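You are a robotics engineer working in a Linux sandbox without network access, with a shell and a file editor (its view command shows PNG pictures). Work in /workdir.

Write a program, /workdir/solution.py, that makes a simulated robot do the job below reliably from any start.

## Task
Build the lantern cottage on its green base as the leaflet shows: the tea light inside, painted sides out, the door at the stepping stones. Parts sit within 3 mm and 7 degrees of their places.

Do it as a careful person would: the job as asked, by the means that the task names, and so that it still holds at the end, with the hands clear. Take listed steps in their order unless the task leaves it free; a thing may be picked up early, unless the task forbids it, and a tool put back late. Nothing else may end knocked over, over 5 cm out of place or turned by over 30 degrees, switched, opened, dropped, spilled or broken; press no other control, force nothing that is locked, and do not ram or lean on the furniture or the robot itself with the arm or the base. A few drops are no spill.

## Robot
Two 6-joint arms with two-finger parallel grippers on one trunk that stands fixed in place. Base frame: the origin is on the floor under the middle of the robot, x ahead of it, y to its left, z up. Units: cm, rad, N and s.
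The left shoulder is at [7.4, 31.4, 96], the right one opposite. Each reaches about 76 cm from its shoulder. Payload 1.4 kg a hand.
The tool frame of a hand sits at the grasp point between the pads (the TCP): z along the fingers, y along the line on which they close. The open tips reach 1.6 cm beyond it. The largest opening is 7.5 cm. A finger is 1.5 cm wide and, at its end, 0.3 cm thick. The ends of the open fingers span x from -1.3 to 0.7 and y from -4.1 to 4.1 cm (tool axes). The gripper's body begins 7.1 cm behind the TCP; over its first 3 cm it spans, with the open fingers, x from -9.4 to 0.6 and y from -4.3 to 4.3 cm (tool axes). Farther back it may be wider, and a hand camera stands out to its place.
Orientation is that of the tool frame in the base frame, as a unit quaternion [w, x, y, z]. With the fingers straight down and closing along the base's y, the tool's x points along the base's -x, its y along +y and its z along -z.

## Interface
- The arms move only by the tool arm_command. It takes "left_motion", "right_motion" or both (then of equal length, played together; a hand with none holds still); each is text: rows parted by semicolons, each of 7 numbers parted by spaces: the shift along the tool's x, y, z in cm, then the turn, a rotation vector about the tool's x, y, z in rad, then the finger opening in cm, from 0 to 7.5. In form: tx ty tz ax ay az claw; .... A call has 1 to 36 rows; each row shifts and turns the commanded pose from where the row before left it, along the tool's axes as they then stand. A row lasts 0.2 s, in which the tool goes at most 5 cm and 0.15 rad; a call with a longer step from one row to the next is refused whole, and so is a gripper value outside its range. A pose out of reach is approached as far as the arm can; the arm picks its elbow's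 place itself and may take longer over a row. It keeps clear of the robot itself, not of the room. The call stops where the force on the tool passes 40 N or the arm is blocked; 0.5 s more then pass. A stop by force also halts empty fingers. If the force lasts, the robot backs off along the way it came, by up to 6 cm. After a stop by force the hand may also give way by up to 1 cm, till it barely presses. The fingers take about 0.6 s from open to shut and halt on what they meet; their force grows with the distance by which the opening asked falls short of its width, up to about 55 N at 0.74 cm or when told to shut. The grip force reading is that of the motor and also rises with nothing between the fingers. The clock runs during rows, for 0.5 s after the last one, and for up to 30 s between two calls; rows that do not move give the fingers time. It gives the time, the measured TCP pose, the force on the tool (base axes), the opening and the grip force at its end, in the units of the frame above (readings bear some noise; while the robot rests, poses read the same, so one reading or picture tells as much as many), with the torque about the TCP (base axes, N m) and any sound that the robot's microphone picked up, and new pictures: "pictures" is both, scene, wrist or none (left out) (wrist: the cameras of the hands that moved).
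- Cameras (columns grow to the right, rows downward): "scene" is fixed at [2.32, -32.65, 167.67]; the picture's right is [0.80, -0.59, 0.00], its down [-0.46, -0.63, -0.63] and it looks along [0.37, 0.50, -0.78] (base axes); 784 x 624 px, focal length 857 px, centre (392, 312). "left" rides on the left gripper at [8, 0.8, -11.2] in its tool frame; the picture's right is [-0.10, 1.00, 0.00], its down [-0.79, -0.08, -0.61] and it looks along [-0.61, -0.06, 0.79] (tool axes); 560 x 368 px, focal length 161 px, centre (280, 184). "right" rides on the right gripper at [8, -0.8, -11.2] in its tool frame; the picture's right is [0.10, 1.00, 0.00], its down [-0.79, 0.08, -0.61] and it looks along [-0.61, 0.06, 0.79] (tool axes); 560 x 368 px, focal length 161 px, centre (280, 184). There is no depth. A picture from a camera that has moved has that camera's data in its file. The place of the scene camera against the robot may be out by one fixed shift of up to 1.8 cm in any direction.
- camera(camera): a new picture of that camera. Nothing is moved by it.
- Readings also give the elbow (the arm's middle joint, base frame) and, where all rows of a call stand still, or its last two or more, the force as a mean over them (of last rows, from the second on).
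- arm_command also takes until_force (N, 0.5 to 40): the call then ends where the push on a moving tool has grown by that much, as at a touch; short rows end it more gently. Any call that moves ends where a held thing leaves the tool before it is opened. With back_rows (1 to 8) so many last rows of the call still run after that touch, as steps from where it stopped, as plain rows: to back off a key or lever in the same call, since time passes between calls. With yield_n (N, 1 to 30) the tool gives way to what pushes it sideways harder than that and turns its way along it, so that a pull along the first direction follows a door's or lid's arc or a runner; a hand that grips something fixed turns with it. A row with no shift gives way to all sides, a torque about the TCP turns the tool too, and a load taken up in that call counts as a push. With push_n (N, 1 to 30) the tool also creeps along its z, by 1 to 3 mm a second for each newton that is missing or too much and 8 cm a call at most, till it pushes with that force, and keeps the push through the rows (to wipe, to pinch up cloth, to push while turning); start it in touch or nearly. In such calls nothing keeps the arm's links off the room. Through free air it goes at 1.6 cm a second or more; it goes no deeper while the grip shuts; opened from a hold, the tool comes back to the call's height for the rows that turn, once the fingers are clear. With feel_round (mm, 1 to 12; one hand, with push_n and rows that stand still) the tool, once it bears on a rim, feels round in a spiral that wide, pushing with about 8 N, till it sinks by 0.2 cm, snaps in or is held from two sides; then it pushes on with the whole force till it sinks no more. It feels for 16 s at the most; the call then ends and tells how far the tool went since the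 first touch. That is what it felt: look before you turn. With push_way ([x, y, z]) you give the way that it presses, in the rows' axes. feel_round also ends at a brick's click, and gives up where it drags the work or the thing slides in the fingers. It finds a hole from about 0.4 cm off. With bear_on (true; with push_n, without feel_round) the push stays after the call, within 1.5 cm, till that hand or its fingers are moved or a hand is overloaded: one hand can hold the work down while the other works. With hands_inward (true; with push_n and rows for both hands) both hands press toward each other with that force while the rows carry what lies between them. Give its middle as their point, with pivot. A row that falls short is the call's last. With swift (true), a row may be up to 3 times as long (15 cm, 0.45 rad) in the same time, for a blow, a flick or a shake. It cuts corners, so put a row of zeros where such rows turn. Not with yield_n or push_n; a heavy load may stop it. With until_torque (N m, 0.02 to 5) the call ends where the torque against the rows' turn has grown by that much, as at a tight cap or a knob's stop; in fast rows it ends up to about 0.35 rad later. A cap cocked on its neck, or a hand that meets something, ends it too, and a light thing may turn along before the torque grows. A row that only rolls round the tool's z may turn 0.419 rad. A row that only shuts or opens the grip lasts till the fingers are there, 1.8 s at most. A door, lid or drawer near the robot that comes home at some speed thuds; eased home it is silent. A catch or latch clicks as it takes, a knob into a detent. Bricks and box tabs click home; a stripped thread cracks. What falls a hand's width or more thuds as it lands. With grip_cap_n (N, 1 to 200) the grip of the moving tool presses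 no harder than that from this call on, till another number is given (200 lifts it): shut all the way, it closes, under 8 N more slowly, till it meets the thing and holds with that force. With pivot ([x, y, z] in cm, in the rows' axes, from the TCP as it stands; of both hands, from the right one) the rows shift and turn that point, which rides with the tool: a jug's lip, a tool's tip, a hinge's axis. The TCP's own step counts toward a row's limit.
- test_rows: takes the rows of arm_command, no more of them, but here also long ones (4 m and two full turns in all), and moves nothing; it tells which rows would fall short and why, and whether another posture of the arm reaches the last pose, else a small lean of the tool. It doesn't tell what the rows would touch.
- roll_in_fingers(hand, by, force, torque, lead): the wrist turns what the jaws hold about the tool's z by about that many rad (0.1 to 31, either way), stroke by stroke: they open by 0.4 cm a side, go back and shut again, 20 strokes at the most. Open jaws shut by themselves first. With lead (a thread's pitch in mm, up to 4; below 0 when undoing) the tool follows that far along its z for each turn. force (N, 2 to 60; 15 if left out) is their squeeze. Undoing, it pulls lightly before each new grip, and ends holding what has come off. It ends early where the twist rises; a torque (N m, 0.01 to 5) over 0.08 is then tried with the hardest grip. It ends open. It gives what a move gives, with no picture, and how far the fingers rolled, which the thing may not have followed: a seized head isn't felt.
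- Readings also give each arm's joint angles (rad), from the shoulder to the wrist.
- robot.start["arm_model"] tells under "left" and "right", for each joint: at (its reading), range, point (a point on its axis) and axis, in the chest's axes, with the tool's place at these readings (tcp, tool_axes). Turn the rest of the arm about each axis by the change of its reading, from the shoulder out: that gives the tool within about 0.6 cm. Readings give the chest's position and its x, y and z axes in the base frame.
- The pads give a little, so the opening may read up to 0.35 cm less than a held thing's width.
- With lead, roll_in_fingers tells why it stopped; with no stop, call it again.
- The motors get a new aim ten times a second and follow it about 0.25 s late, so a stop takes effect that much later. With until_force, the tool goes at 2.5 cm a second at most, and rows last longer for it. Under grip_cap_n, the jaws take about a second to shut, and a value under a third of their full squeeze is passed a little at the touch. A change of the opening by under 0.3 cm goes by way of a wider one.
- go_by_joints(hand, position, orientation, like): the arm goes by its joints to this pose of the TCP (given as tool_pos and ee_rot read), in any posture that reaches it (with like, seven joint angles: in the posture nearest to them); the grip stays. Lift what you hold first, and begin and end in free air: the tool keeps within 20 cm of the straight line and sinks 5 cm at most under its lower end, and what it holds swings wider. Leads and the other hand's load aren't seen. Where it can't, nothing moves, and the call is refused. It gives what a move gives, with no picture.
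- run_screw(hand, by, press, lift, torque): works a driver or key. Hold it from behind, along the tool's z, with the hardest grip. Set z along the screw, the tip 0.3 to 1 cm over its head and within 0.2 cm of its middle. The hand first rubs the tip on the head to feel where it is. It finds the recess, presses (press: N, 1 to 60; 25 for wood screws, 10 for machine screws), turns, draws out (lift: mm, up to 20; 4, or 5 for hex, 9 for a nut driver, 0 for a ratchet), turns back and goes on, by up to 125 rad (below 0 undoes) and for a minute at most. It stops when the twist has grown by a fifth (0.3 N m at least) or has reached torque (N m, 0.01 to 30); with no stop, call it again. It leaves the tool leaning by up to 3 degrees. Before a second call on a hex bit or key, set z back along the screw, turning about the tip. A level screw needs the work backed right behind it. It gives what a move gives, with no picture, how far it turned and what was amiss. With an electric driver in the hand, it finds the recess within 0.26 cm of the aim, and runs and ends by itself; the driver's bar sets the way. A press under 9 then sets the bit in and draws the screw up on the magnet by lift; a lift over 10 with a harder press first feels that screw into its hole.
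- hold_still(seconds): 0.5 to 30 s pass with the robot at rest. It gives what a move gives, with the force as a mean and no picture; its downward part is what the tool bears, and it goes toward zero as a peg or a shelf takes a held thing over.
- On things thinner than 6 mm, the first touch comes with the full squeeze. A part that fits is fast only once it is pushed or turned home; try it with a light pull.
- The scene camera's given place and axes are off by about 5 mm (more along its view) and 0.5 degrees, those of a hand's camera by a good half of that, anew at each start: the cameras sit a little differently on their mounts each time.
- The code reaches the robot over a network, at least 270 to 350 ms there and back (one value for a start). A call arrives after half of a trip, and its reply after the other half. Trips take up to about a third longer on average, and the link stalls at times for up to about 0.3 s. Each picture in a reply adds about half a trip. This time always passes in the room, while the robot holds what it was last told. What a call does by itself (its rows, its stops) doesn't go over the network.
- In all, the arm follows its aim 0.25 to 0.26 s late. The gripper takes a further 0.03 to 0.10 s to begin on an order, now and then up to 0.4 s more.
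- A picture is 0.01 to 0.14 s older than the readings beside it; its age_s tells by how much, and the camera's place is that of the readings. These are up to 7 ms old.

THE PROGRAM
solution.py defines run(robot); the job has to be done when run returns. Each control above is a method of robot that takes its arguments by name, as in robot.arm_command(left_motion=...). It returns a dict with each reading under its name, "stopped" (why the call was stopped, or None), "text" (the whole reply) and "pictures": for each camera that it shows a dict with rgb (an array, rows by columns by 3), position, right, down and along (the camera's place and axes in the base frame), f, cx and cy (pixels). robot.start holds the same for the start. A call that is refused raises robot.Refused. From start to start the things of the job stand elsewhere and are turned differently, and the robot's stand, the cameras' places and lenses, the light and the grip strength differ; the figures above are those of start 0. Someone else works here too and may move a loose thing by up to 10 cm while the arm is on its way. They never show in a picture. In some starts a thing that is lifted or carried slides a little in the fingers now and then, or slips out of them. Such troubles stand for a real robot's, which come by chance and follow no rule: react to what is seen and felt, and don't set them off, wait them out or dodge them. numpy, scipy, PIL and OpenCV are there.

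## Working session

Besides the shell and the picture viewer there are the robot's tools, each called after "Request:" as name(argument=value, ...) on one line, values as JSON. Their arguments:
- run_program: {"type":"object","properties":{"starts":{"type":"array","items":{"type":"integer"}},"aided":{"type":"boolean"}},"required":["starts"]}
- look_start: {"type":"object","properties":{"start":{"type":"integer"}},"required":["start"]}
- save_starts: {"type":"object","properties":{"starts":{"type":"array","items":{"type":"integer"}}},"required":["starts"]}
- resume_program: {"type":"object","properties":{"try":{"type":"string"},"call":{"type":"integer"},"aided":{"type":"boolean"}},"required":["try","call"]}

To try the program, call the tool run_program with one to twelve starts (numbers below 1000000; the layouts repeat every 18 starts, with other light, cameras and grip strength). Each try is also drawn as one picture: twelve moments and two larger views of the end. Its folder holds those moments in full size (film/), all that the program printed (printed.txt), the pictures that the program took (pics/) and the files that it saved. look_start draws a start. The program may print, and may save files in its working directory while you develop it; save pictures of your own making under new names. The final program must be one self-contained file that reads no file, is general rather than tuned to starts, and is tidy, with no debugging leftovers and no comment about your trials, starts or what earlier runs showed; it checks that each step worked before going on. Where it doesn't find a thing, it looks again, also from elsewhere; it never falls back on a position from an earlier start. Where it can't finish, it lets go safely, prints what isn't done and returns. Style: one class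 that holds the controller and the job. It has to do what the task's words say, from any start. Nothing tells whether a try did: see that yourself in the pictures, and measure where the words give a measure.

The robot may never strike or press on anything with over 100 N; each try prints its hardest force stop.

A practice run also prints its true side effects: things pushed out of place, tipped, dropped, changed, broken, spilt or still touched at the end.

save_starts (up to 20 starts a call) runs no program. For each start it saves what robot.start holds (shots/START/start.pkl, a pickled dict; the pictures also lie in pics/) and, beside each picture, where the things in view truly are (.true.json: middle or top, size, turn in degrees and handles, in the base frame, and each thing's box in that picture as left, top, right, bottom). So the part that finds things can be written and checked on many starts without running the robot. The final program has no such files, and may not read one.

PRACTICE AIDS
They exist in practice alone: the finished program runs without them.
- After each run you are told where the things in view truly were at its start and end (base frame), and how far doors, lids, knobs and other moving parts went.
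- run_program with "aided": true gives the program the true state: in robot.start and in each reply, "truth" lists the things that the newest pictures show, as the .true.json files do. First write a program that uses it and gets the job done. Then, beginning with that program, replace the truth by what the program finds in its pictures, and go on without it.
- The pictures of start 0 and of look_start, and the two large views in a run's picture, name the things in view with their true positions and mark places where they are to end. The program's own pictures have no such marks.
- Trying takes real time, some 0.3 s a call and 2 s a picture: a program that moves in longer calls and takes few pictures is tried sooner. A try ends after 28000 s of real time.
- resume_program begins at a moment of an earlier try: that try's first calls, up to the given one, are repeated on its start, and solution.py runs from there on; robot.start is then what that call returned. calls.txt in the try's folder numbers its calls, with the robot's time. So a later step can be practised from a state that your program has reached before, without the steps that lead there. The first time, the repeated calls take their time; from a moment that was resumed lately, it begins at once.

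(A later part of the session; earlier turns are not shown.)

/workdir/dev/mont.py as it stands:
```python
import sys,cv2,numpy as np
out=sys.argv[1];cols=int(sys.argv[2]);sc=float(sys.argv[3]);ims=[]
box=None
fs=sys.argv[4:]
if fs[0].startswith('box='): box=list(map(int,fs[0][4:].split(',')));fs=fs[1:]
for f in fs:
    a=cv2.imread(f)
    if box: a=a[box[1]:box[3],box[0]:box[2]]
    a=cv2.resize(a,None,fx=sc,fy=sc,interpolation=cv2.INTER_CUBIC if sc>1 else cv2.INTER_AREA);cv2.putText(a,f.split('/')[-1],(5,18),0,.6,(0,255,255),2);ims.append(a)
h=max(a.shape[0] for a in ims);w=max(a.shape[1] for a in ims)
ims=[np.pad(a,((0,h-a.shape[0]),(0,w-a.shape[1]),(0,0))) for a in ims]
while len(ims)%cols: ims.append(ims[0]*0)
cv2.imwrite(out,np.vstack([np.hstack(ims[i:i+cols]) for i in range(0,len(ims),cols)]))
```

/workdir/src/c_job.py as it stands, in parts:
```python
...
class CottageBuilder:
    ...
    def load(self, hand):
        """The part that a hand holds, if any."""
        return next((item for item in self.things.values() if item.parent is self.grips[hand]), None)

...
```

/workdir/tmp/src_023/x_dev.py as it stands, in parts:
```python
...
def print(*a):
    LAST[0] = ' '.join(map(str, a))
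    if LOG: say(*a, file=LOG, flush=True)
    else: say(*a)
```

Request:
run_program(starts=[100,101,102,103,104,105,106,107,108,109,110,111])

```text
start 100: the program ran to its end; ended at 548 s after 255 calls; force stops 0; side effects: none; picture: runs/023_start100/film.png
truly, at the start (base frame, cm): cottage base middle [45.4, 2.5, 76.1], turned 100.0 degrees; door gable middle [55.3, 21.4, 80.0], turned -83.0 degrees; cottage wall middle [48.3, 20.6, 77.7], turned -83.0 degrees; window gable middle [53.7, -20.4, 80.0], turned -84.0 degrees; cottage wall middle [46.7, -21.1, 77.7], turned -84.0 degrees; cottage roof middle [41.9, 37.8, 78.5], turned -62.0 degrees; chimney middle [57.5, -10.0, 75.4], turned 174.0 degrees; electric tea light middle [37.2, -19.4, 75.8], turned 150.0 degrees; slotted stand middle [50.2, -20.7, 74.8], turned -84.0 degrees; slotted stand middle [51.8, 21.0, 74.8], turned -83.0 degrees
truly, at the end (base frame, cm): cottage base middle [45.4, 2.5, 76.1], turned 100.0 degrees; door gable middle [48.9, 1.0, 80.5], turned 100.0 degrees; window gable middle [40.2, -0.5, 80.5], turned -80.0 degrees; cottage wall middle [45.1, -3.4, 78.2], turned 10.0 degrees; cottage roof middle [44.6, 0.3, 84.3], turned 100.0 degrees; chimney middle [41.1, -0.4, 89.0], turned -169.0 degrees; door lever middle [8.9, 57.2, 102.1], turned to -0.0 degrees (shut 0.0, open 40.0); slotted stand middle [50.1, -20.7, 74.8], turned -84.0 degrees; slotted stand middle [51.7, 21.0, 74.8], turned -83.0 degrees
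truly, parts that move: door lever turns from 0 (shut) to 40 (open) degrees: -0 at the start, -0 to -0 on the way, -0 at the end
Setback: the roof is not where it was.
The cottage is built.

start 101: the program ran to its end; ended at 544 s after 276 calls; force stops 0; side effects: none; picture: runs/023_start101/film.png
truly, at the start (base frame, cm): cottage base middle [48.2, 17.7, 76.1], turned -85.0 degrees; door gable middle [53.5, 34.9, 80.0], turned -102.0 degrees; cottage wall middle [46.7, 36.4, 77.7], turned -102.0 degrees; window gable middle [52.9, -3.1, 80.0], turned -106.0 degrees; cottage wall middle [46.2, -1.2, 77.7], turned -106.0 degrees; cottage roof middle [32.6, 37.1, 78.5], turned -15.0 degrees; chimney middle [36.4, 2.1, 75.4], turned -142.0 degrees; electric tea light middle [27.5, 22.4, 75.8], turned -146.0 degrees; slotted stand middle [50.1, 35.6, 74.8], turned -102.0 degrees; slotted stand middle [49.5, -2.2, 74.8], turned -106.0 degrees; leaflet middle [70.4, 20.7, 87.3], turned -94.0 degrees
truly, at the end (base frame, cm): cottage base middle [48.2, 17.7, 76.1], turned -85.0 degrees; door gable middle [44.9, 19.4, 80.5], turned -85.0 degrees; window gable middle [53.7, 20.1, 80.5], turned 95.0 degrees; cottage wall middle [49.6, 16.0, 78.2], turned 5.0 degrees; cottage roof middle [49.2, 19.8, 84.3], turned -86.0 degrees; chimney middle [52.8, 20.0, 89.1], turned -86.0 degrees; slotted stand middle [50.0, 35.7, 74.8], turned -102.0 degrees
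truly, parts that move: door lever turns from 0 (shut) to 40 (open) degrees: -0 at the start, -0 to -0 on the way, -0 at the end
The cottage is built.

start 102: the program ran to its end; ended at 357 s after 176 calls; force stops 0; side effects: none; picture: runs/023_start102/film.png
truly, at the start (base frame, cm): cottage base middle [43.5, 14.9, 76.1], turned 178.0 degrees; door gable middle [55.8, 35.4, 80.0], turned -70.0 degrees; cottage wall middle [49.2, 33.0, 77.7], turned -70.0 degrees; window gable middle [54.0, -11.5, 80.0], turned -83.0 degrees; cottage wall middle [47.1, -12.4, 77.7], turned -83.0 degrees; cottage roof middle [44.5, 52.9, 78.5], turned -105.0 degrees; chimney middle [34.9, 1.3, 75.4], turned 60.0 degrees; electric tea light middle [39.1, -8.6, 75.8], turned 16.0 degrees; door lever middle [8.9, 67.2, 102.1], turned to -0.0 degrees (shut 0.0, open 40.0); slotted stand middle [52.5, 34.2, 74.8], turned -70.0 degrees; slotted stand middle [50.5, -12.0, 74.8], turned -83.0 degrees
truly, at the end (base frame, cm): cottage base middle [43.5, 14.9, 76.1], turned 178.0 degrees; door gable middle [45.6, 18.0, 80.5], turned 178.0 degrees; window gable middle [45.3, 9.2, 80.5], turned -2.0 degrees; cottage wall middle [41.7, 13.6, 78.2], turned -92.0 degrees; cottage roof middle [45.5, 13.6, 84.3], turned 178.0 degrees; chimney middle [45.4, 10.1, 89.1], turned -1.0 degrees; slotted stand middle [52.3, 34.1, 74.8], turned -70.0 degrees; door lever middle [8.9, 67.2, 102.1], turned to -0.0 degrees (shut 0.0, open 40.0); slotted stand middle [49.9, -11.8, 74.8], turned -83.0 degrees
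truly, parts that move: door lever turns from 0 (shut) to 40 (open) degrees: -0 at the start, -0 to -0 on the way, -0 at the end
The cottage is built.

start 103: the program ran to its end; ended at 420 s after 200 calls; force stops 0; side effects: none; picture: runs/023_start103/film.png
truly, at the start (base frame, cm): cottage base middle [53.6, 11.3, 76.1], turned -87.0 degrees; door gable middle [56.2, 34.3, 80.0], turned -97.0 degrees; cottage wall middle [49.2, 35.1, 77.7], turned -97.0 degrees; window gable middle [59.3, -10.9, 80.0], turned -91.0 degrees; cottage wall middle [52.3, -10.8, 77.7], turned -91.0 degrees; cottage roof middle [37.9, 45.0, 78.5], turned -161.0 degrees; chimney middle [37.4, 3.2, 75.4], turned -25.0 degrees; electric tea light middle [41.1, -15.1, 75.8], turned -125.0 degrees; slotted stand middle [52.7, 34.7, 74.8], turned -97.0 degrees; leaflet middle [74.7, 9.7, 87.3], turned -86.0 degrees
truly, at the end (base frame, cm): cottage base middle [53.6, 11.3, 76.1], turned -87.0 degrees; door gable middle [50.2, 13.1, 80.5], turned -87.0 degrees; window gable middle [59.1, 13.6, 80.5], turned 93.0 degrees; cottage wall middle [55.0, 9.6, 78.2], turned 3.0 degrees; cottage roof middle [54.6, 13.4, 84.3], turned -87.0 degrees; chimney middle [58.3, 13.6, 89.1], turned 4.0 degrees; slotted stand middle [52.5, 34.8, 74.8], turned -97.0 degrees
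truly, parts that move: door lever turns from 0 (shut) to 40 (open) degrees: -0 at the start, -0 to -0 on the way, -0 at the end
The cottage is built.

start 104: the program ran to its end; ended at 456 s after 220 calls; force stops 0; side effects: none; picture: runs/023_start104/film.png
truly, at the start (base frame, cm): cottage base middle [48.6, 9.4, 76.1], turned 176.0 degrees; door gable middle [53.5, 28.4, 80.0], turned -113.0 degrees; cottage wall middle [47.1, 31.1, 77.7], turned -113.0 degrees; window gable middle [55.9, -10.6, 80.0], turned -110.0 degrees; cottage wall middle [49.3, -8.3, 77.7], turned -110.0 degrees; cottage roof middle [59.0, 48.4, 78.5], turned -69.0 degrees; chimney middle [35.5, -8.8, 75.4], turned 39.0 degrees; electric tea light middle [43.9, -24.6, 75.8], turned 18.0 degrees; door lever middle [13.9, 62.2, 102.1], turned to -0.0 degrees (shut 0.0, open 40.0); slotted stand middle [52.6, -9.4, 74.8], turned -110.0 degrees; slotted stand middle [50.3, 29.8, 74.8], turned -113.0 degrees; door middle [-15.0, 62.2, 99.9], turned to 0.0 degrees (shut 0.0, open 100.0)
truly, at the end (base frame, cm): cottage base middle [48.6, 9.4, 76.1], turned 176.0 degrees; door gable middle [50.9, 12.4, 80.5], turned 176.0 degrees; window gable middle [50.2, 3.7, 80.5], turned -4.0 degrees; cottage wall middle [46.8, 8.3, 78.2], turned -94.0 degrees; cottage roof middle [50.6, 8.1, 84.3], turned 176.0 degrees; chimney middle [50.3, 4.6, 89.0], turned 87.0 degrees; door lever middle [13.9, 62.2, 102.1], turned to -0.0 degrees (shut 0.0, open 40.0); slotted stand middle [50.0, 29.9, 74.8], turned -113.0 degrees; slotted stand middle [52.4, -9.4, 74.8], turned -110.0 degrees
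truly, parts that move: door lever turns from 0 (shut) to 40 (open) degrees: -0 at the start, -0 to -0 on the way, -0 at the end; door turns from 0 (shut) to 100 (open) degrees: 0 at the start, 0 to 0 on the way, 0 at the end
The cottage is built.

start 105: the program ran to its end; ended at 582 s after 283 calls; force stops 0; side effects: none; picture: runs/023_start105/film.png
truly, at the start (base frame, cm): cottage base middle [43.6, -5.8, 76.1], turned 89.0 degrees; door gable middle [57.1, 10.8, 80.0], turned -89.0 degrees; cottage wall middle [50.1, 10.7, 77.7], turned -89.0 degrees; window gable middle [56.2, -24.8, 80.0], turned -91.0 degrees; cottage wall middle [49.2, -24.6, 77.7], turned -91.0 degrees; cottage roof middle [39.2, 17.6, 78.5], turned -155.0 degrees; chimney middle [38.0, -19.5, 75.4], turned 6.0 degrees; electric tea light middle [31.3, -30.6, 75.8], turned -68.0 degrees; slotted stand middle [52.7, -24.7, 74.8], turned -91.0 degrees; slotted stand middle [53.6, 10.7, 74.8], turned -89.0 degrees
truly, at the end (base frame, cm): cottage base middle [43.6, -5.8, 76.1], turned 89.0 degrees; door gable middle [46.7, -7.8, 80.5], turned 89.0 degrees; cottage wall middle [42.3, -11.6, 78.2], turned -1.0 degrees; window gable middle [38.0, -7.7, 80.5], turned -91.0 degrees; cottage roof middle [42.5, -7.7, 84.3], turned 89.0 degrees; chimney middle [39.0, -7.6, 89.0], turned -1.0 degrees; slotted stand middle [52.7, -24.7, 74.8], turned -91.0 degrees; slotted stand middle [53.4, 10.7, 74.8], turned -89.0 degrees
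truly, parts that move: door lever turns from 0 (shut) to 40 (open) degrees: -0 at the start, -0 to -0 on the way, -0 at the end
The cottage is built.

start 106: the program ran to its end; ended at 403 s after 183 calls; force stops 0; side effects: none; picture: runs/023_start106/film.png
truly, at the start (base frame, cm): cottage base middle [48.6, 5.3, 76.1], turned -23.0 degrees; door gable middle [55.3, 27.0, 80.0], turned -95.0 degrees; cottage wall middle [48.4, 27.6, 77.7], turned -95.0 degrees; window gable middle [56.4, -17.2, 80.0], turned -118.0 degrees; cottage wall middle [50.2, -13.9, 77.7], turned -118.0 degrees; cottage roof middle [38.6, 42.7, 78.5], turned -36.0 degrees; chimney middle [40.6, -11.3, 75.4], turned 26.0 degrees; electric tea light middle [31.9, -2.6, 75.8], turned -119.0 degrees; slotted stand middle [51.8, 27.3, 74.8], turned -95.0 degrees
truly, at the end (base frame, cm): cottage base middle [48.6, 5.3, 76.1], turned -23.0 degrees; door gable middle [45.6, 3.1, 80.5], turned -23.0 degrees; window gable middle [49.1, 11.3, 80.5], turned 157.0 degrees; cottage wall middle [43.8, 8.8, 78.2], turned -114.0 degrees; cottage roof middle [47.3, 7.1, 84.3], turned -23.0 degrees; chimney middle [48.6, 10.4, 89.0], turned 67.0 degrees; door lever middle [8.9, 62.2, 102.1], turned to -0.0 degrees (shut 0.0, open 40.0); slotted stand middle [51.7, 27.3, 74.8], turned -94.0 degrees; slotted stand middle [52.7, -15.5, 74.8], turned -116.0 degrees
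truly, parts that move: door lever turns from 0 (shut) to 40 (open) degrees: -0 at the start, -0 to -0 on the way, -0 at the end
Setback: no free way for the right hand.
Setback: no free way for the right hand.
Setback: no free way for the right hand.
The cottage is built.

start 107: the program ran to its end; ended at 456 s after 194 calls; force stops 0; side effects: none; picture: runs/023_start107/film.png
truly, at the start (base frame, cm): cottage base middle [44.3, 15.1, 76.1], turned 94.0 degrees; door gable middle [61.0, 39.9, 80.0], turned -90.0 degrees; cottage wall middle [54.0, 40.0, 77.7], turned -90.0 degrees; window gable middle [59.4, -4.3, 80.0], turned -96.0 degrees; cottage wall middle [52.5, -3.6, 77.7], turned -96.0 degrees; cottage roof middle [53.1, 56.5, 78.5], turned 176.0 degrees; chimney middle [40.3, -13.8, 75.4], turned 5.0 degrees; electric tea light middle [39.6, -3.7, 75.8], turned 119.0 degrees; door lever middle [13.9, 72.2, 102.1], turned to -0.0 degrees (shut 0.0, open 40.0); door middle [-15.0, 72.2, 99.9], turned to 0.0 degrees (shut 0.0, open 100.0); slotted stand middle [57.5, 40.0, 74.8], turned -90.0 degrees
truly, at the end (base frame, cm): cottage base middle [44.3, 15.1, 76.1], turned 94.0 degrees; door gable middle [47.7, 13.4, 80.5], turned 94.0 degrees; cottage wall middle [43.5, 9.2, 78.2], turned 4.0 degrees; window gable middle [38.8, 12.7, 80.5], turned -86.0 degrees; cottage roof middle [43.3, 13.0, 84.3], turned 94.0 degrees; chimney middle [39.8, 12.7, 89.0], turned 95.0 degrees; electric tea light middle [43.3, 13.0, 77.0], turned -26.0 degrees; door lever middle [13.9, 72.2, 102.1], turned to -0.0 degrees (shut 0.0, open 40.0); slotted stand middle [57.1, 40.0, 74.8], turned -90.0 degrees
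truly, parts that move: door lever turns from 0 (shut) to 40 (open) degrees: -0 at the start, -0 to -0 on the way, -0 at the end; door turns from 0 (shut) to 100 (open) degrees: 0 at the start, 0 to 0 on the way, 0 at the end
The cottage is built.

start 108: the program ran to its end; ended at 472 s after 219 calls; force stops 0; side effects: none; picture: runs/023_start108/film.png
truly, at the start (base frame, cm): cottage base middle [44.3, 15.6, 76.1], turned 101.0 degrees; door gable middle [56.1, 36.3, 80.0], turned -80.0 degrees; cottage wall middle [49.2, 35.1, 77.7], turned -80.0 degrees; window gable middle [54.5, -2.1, 80.0], turned -87.0 degrees; cottage wall middle [47.5, -2.4, 77.7], turned -87.0 degrees; cottage roof middle [43.2, 53.2, 78.5], turned -67.0 degrees; chimney middle [62.2, -0.5, 75.4], turned 0.0 degrees; electric tea light middle [38.0, -7.1, 75.8], turned 29.0 degrees; slotted stand middle [52.6, 35.7, 74.8], turned -80.0 degrees; slotted stand middle [51.0, -2.2, 74.8], turned -87.0 degrees
truly, at the end (base frame, cm): cottage base middle [44.3, 15.6, 76.1], turned 101.0 degrees; door gable middle [48.0, 14.3, 80.5], turned 101.0 degrees; window gable middle [39.2, 12.6, 80.5], turned -79.0 degrees; cottage wall middle [44.2, 9.6, 78.2], turned 11.0 degrees; cottage roof middle [43.6, 13.5, 84.3], turned 101.0 degrees; chimney middle [40.1, 12.8, 89.0], turned 10.0 degrees; slotted stand middle [52.1, 35.6, 74.8], turned -82.0 degrees
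truly, parts that move: door lever turns from 0 (shut) to 40 (open) degrees: -0 at the start, -0 to -0 on the way, -0 at the end
Setback: the roof is not where it was.
The cottage is built.

start 109: the program ran to its end; ended at 531 s after 244 calls; force stops 0; side effects: none; picture: runs/023_start109/film.png
truly, at the start (base frame, cm): cottage base middle [54.1, 2.1, 76.1], turned -102.0 degrees; door gable middle [55.2, 22.0, 80.0], turned -111.0 degrees; cottage wall middle [48.7, 24.5, 77.7], turned -111.0 degrees; window gable middle [61.8, -19.2, 80.0], turned -97.0 degrees; cottage wall middle [54.8, -18.3, 77.7], turned -97.0 degrees; cottage roof middle [50.2, 44.4, 78.5], turned -68.0 degrees; chimney middle [40.2, -0.8, 75.4], turned -42.0 degrees; electric tea light middle [44.0, -17.3, 75.8], turned -74.0 degrees; slotted stand middle [52.0, 23.3, 74.8], turned -111.0 degrees; slotted stand middle [58.3, -18.7, 74.8], turned -97.0 degrees; door lever middle [13.9, 57.2, 102.1], turned to -0.0 degrees (shut 0.0, open 40.0)
truly, at the end (base frame, cm): cottage base middle [54.1, 2.1, 76.1], turned -102.0 degrees; door gable middle [51.4, 4.7, 80.5], turned -102.0 degrees; window gable middle [60.1, 2.9, 80.5], turned 78.0 degrees; cottage wall middle [55.0, 0.0, 78.2], turned -12.0 degrees; cottage roof middle [55.6, 3.8, 84.3], turned -102.0 degrees; chimney middle [59.2, 3.0, 89.0], turned -12.0 degrees; door lever middle [13.9, 57.2, 102.1], turned to -0.0 degrees (shut 0.0, open 40.0); slotted stand middle [51.9, 23.3, 74.8], turned -111.0 degrees; slotted stand middle [58.4, -18.8, 74.8], turned -97.0 degrees
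truly, parts that move: door lever turns from 0 (shut) to 40 (open) degrees: -0 at the start, -0 to -0 on the way, -0 at the end
The cottage is built.

start 110: the program ran to its end; ended at 400 s after 176 calls; force stops 0; side effects: none; picture: runs/023_start110/film.png
truly, at the start (base frame, cm): cottage base middle [44.1, 12.8, 76.1], turned 178.0 degrees; door gable middle [55.6, 32.7, 80.0], turned -99.0 degrees; cottage wall middle [48.7, 33.7, 77.7], turned -99.0 degrees; window gable middle [56.6, -3.3, 80.0], turned -90.0 degrees; cottage wall middle [49.6, -3.2, 77.7], turned -90.0 degrees; cottage roof middle [36.6, 51.1, 78.5], turned -146.0 degrees; chimney middle [50.5, -17.9, 75.4], turned -142.0 degrees; electric tea light middle [40.0, -1.7, 75.8], turned 161.0 degrees; slotted stand middle [53.1, -3.3, 74.8], turned -90.0 degrees; slotted stand middle [52.1, 33.2, 74.8], turned -99.0 degrees
truly, at the end (base frame, cm): cottage base middle [44.1, 12.8, 76.1], turned 178.0 degrees; door gable middle [46.2, 16.0, 80.5], turned 178.0 degrees; window gable middle [46.0, 7.1, 80.5], turned -2.0 degrees; cottage wall middle [42.3, 11.6, 78.2], turned -92.0 degrees; cottage roof middle [46.1, 11.7, 84.3], turned 178.0 degrees; chimney middle [46.0, 8.1, 89.0], turned 178.0 degrees; slotted stand middle [52.1, 33.2, 74.8], turned -99.0 degrees; door lever middle [8.9, 67.2, 102.1], turned to -0.0 degrees (shut 0.0, open 40.0)
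truly, parts that move: door lever turns from 0 (shut) to 40 (open) degrees: -0 at the start, -0 to -0 on the way, -0 at the end
The cottage is built.

start 111: the program ran to its end; ended at 512 s after 242 calls; force stops 0; side effects: none; picture: runs/023_start111/film.png
truly, at the start (base frame, cm): cottage base middle [51.9, -2.6, 76.1], turned -167.0 degrees; door gable middle [50.8, 18.2, 80.0], turned -88.0 degrees; cottage wall middle [43.8, 18.0, 77.7], turned -88.0 degrees; window gable middle [60.1, -22.8, 80.0], turned -95.0 degrees; cottage wall middle [53.1, -22.2, 77.7], turned -95.0 degrees; cottage roof middle [44.8, 33.0, 78.5], turned 178.0 degrees; chimney middle [37.9, -12.0, 75.4], turned 53.0 degrees; electric tea light middle [38.9, -24.9, 75.8], turned 150.0 degrees; slotted stand middle [47.3, 18.1, 74.8], turned -88.0 degrees; slotted stand middle [56.6, -22.5, 74.8], turned -95.0 degrees
truly, at the end (base frame, cm): cottage base middle [51.9, -2.6, 76.1], turned -167.0 degrees; door gable middle [53.0, 1.0, 80.5], turned -167.0 degrees; cottage wall middle [50.4, -4.3, 78.2], turned -77.0 degrees; window gable middle [55.2, -7.7, 80.5], turned 13.0 degrees; cottage roof middle [54.1, -3.3, 84.3], turned -166.0 degrees; chimney middle [55.0, -6.7, 89.1], turned 14.0 degrees; electric tea light middle [54.0, -3.3, 77.0], turned -136.0 degrees; door lever middle [13.9, 52.2, 102.1], turned to -0.0 degrees (shut 0.0, open 40.0); slotted stand middle [47.3, 18.1, 74.8], turned -88.0 degrees; slotted stand middle [56.1, -22.5, 74.8], turned -95.0 degrees; door middle [-15.0, 52.2, 99.9], turned to 0.0 degrees (shut 0.0, open 100.0)
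truly, parts that move: door turns from 0 (shut) to 100 (open) degrees: 0 at the start, 0 to 0 on the way, 0 at the end; door lever turns from 0 (shut) to 40 (open) degrees: -0 at the start, -0 to -0 on the way, -0 at the end
The cottage is built.
```

```bash
cd /workdir; cp solution.py tmp/solution_023.py; ls runs/023_start100; cat > tmp/uc.py <<'EOF'
"""rows: start base(x y yaw) DG(x y yaw) WG(x y yaw) wall(x y yaw) roof(x y yaw) chimney(x y yaw)"""
import sys,numpy as np
for l in sys.stdin:
    v=np.array(l.split(),float)
    if not len(v): continue
    b,*P=v[1:].reshape(-1,3); a=np.radians(b[2]); R=np.array([[np.cos(a),-np.sin(a)],[np.sin(a),np.cos(a)]]); o=b[:2]+R@(-1.99,1.19); out=[]
    for n,p in zip(('DG','WG','W','R','C'),P):
        q=(p[:2]-o)@R; I={'DG':(0,-4.39,0),'WG':(0,4.39,180),'W':(3.8*np.sign(q[0]),0,90*np.sign(q[0])),'R':(0,0,0),'C':(0,3.59,0)}[n]
        m=90 if n=='C' else 360; out.append('%s %.2f %+d'%(n,np.hypot(*(q-I[:2])),(p[2]-b[2]-I[2]+m/2)%m-m/2))
    print(int(v[0]),*out,sep=' | ')
EOF
python3 tmp/uc.py <<'EOF'
100 45.4 2.5 100 48.9 1.0 100 40.2 -0.5 -80 45.1 -3.4 10 44.6 0.3 100 41.1 -0.4 -169
101 48.2 17.7 -85 44.9 19.4 -85 53.7 20.1 95 49.6 16.0 5 49.2 19.8 -86 52.8 20.0 -86
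102 43.5 14.9 178 45.6 18.0 178 45.3 9.2 -2 41.7 13.6 -92 45.5 13.6 178 45.4 10.1 -1
103 53.6 11.3 -87 50.2 13.1 -87 59.1 13.6 93 55.0 9.6 3 54.6 13.4 -87 58.3 13.6 4
104 48.6 9.4 176 50.9 12.4 176 50.2 3.7 -4 46.8 8.3 -94 50.6 8.1 176 50.3 4.6 87
105 43.6 -5.8 89 46.7 -7.8 89 38.0 -7.7 -91 42.3 -11.6 -1 42.5 -7.7 89 39.0 -7.6 -1
106 48.6 5.3 -23 45.6 3.1 -23 49.1 11.3 157 43.8 8.8 -114 47.3 7.1 -23 48.6 10.4 67
107 44.3 15.1 94 47.7 13.4 94 38.8 12.7 -86 43.5 9.2 4 43.3 13.0 94 39.8 12.7 95
108 44.3 15.6 101 48.0 14.3 101 39.2 12.6 -79 44.2 9.6 11 43.6 13.5 101 40.1 12.8 10
109 54.1 2.1 -102 51.4 4.7 -102 60.1 2.9 78 55.0 0.0 -12 55.6 3.8 -102 59.2 3.0 -12
110 44.1 12.8 178 46.2 16.0 178 46.0 7.1 -2 42.3 11.6 -92 46.1 11.7 178 46.0 8.1 178
111 51.9 -2.6 -167 53.0 1.0 -167 55.2 -7.7 13 50.4 -4.3 -77 54.1 -3.3 -166 55.0 -6.7 14
EOF
cat runs/023_start106/calls.txt | head -5; grep -c . runs/023_start106/calls.txt
```

```text
calls.txt
film
film.png
pics
printed.txt
solution.py
100 | DG 0.10 +0 | WG 0.09 +0 | W 0.13 +0 | R 0.04 +0 | C 0.13 +1
101 | DG 0.06 +0 | WG 0.13 +0 | W 0.06 +0 | R 0.02 -1 | C 0.10 -1
102 | DG 0.03 +0 | WG 0.05 +0 | W 0.18 +0 | R 0.07 +0 | C 0.09 +1
103 | DG 0.10 +0 | WG 0.04 +0 | W 0.13 +0 | R 0.10 +0 | C 0.07 +1
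104 | DG 0.11 +0 | WG 0.01 +0 | W 0.10 +0 | R 0.10 +0 | C 0.12 +1
105 | DG 0.08 +0 | WG 0.02 +0 | W 0.03 +0 | R 0.14 +0 | C 0.24 +0
106 | DG 0.09 +0 | WG 0.17 +0 | W 0.16 -1 | R 0.10 +0 | C 0.09 +0
107 | DG 0.09 +0 | WG 0.08 +0 | W 0.04 +0 | R 0.06 +0 | C 0.15 +1
108 | DG 0.18 +0 | WG 0.02 +0 | W 0.10 +0 | R 0.12 +0 | C 0.13 -1
109 | DG 0.02 +0 | WG 0.13 +0 | W 0.14 +0 | R 0.08 +0 | C 0.05 +0
110 | DG 0.07 +0 | WG 0.12 +0 | W 0.09 +0 | R 0.17 +0 | C 0.17 +0
111 | DG 0.12 +0 | WG 0.15 +0 | W 0.13 +0 | R 0.01 +1 | C 0.14 +1
1 1.7 s arm_command
2 3.5 s arm_command
3 3.9 s camera
4 7.7 s arm_command
5 8.0 s camera
183
```

View /workdir/runs/023_start106/film.png

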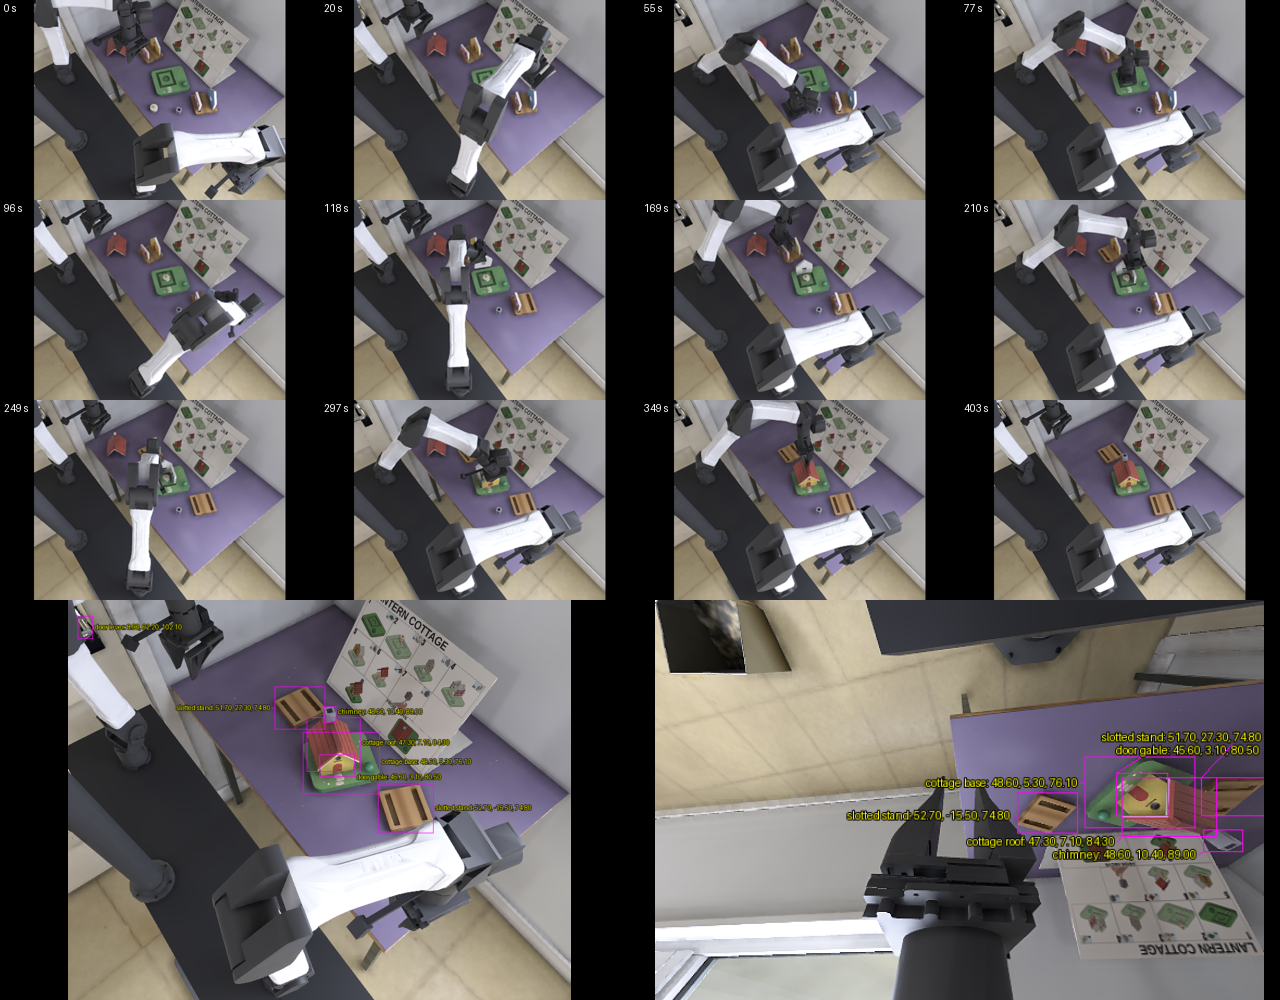

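```bash
cd /workdir && python3 dev/mont.py tmp/m.png 2 0.62 runs/020_start75/look071.jpg runs/018_start54/look024.jpg runs/018_start54/look025.jpg runs/018_start54/look027.jpg; python3 - <<'EOF'
import pickle
for r,k in (('020_start75','wall'),('018_start54','window')):
    log=pickle.load(open(f'/workdir/runs/{r}/log.pkl','rb'))
    for nm,kw,x in log[::-1]:
        t=[t for t in x.get('truth') or [] if k in t['name']]
        if t: print(r,t); break
EOF
cat tmp/p3.py
```

```text
020_start75 [{'name': 'cottage wall', 'centre': [50.4, -4.3, 78.2], 'size': [7.5, 1.2, 6.1], 'yaw': -77.0, 'tilt': 0, 'foot_top_z': [75.2, 81.3]}, {'name': 'cottage wall', 'centre': [38.2, 15.5, 74.6], 'size': [7.5, 1.2, 6.1], 'yaw': -79.0, 'tilt': 90, 'foot_top_z': [74.0, 75.2]}]
018_start54 [{'name': 'window gable', 'centre': [45.8, 7.0, 78.3], 'size': [8.8, 1.2, 10.6], 'yaw': -148.0, 'tilt': 110, 'foot_top_z': [74.5, 82.1]}]
# offline: plans and routes for all layouts from truth, with a kinematic fake robot
import sys
for f in ('a_core','b_vision','c_job','x_dev'): exec(compile(open(f'/workdir/src/{f}.py').read(),f'/workdir/src/{f}.py','exec'))
sys.path.insert(0,'/workdir/dev'); import util
TABLES={}
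def world(s):
    tr=util.truth(s)+util.truth(s+18)+util.truth(s+36); return {k:v[0] for k,v in true_things([t for t in tr if 'yaw' in t and 'foot_top_z' in t]).items()}
JOINT_FRICTION*=0
class Sim(CottageBuilder):
    rows=0
    def play(s,hand,commands):
        commands=np.array(commands); s.rows+=len(commands)
        sl=solve(hand,commands)[1].min()
        if sl<.3: print('      slack %.1f'%sl,sys._getframe(1).f_code.co_name,sys._getframe(2).f_code.co_name)
        s.command[hand]=commands[-1]; s.reply=dict(s.reply); w=s.opening[hand]
        s.reply[hand+'_gripper_width']=w if w else s.want
        s.note(hand,commands[-1])
    def look(s,hand,wanted=None,crowded=False): pass
    def standoff(s,hand,pose,opening):
        p=super().standoff(hand,pose,opening); r=s.room(hand,paced([p,pose],.5,.1),opening)
        if r[0]<1.8 or r.min()<.5: print('   SO %.1f %.1f'%(r[0],r.min()))
        return p
    def lead_in(s,hand,part,way):
        s.press(hand,s.tool_poses(part,way,np.r_[way.catch,way.righting])); return True
    def pick(s,part,plan): s.want=part.kind.width; print('  ',part.name,plan.hand,'%.1f'%plan.cost,'way',plan.way.index); super().pick(part,plan)
    def survey(s):
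        W=s.W
        for n,it in s.things.items():
            it.lost=False; it.known=True
            if it.parent: continue
            if 'stand' in n: T=W[n[:-8]]@shift(0,-3.5,-.7)
            else: T=W[n]
            expect(it,T,ON_TABLE)
        s.table=s.tab
        for h in SIDE: s.command[h]=PARK[h]; s.note(h,PARK[h])
TAB={0:(31,-28,92,69),1:(31,-41,90,53),2:(26,-33,86,63),3:(31,-48,91,48),4:(31,-38,90,57),5:(26,-27,86,65),6:(31,-38,91,59),7:(25,-42,82,54),8:(26,-32,86,64),9:(31,-43,92,54),10:(26,-43,86,53),11:(21,-28,80,66),12:(26,-33,86,63),13:(26,-33,86,63),14:(31,-36,92,61),15:(27,-48,85,46),16:(26,-37,87,59),17:(31,-28,92,68)}
if __name__=='__main__':
  for k in map(int,sys.argv[1:]):
    class R: start=pickle.load(open(f'/workdir/shots/{k}/start.pkl','rb'))
    b=Sim(R); b.W=world(k); x0,y0,x1,y1=TAB[k]; b.tab=np.array([(x0,y0),(x1,y0),(x1,y1),(x0,y1)],float)
    if 'leaflet' not in b.W: b.W['leaflet']=shift(76,b.W['base'][1,3],74)@turn('z',-np.pi/2)
    b.__class__=Sim; print('layout',k); t=time.time(); b.build(); print('  left','','rows',b.rows,'%ds'%(time.time()-t))
```

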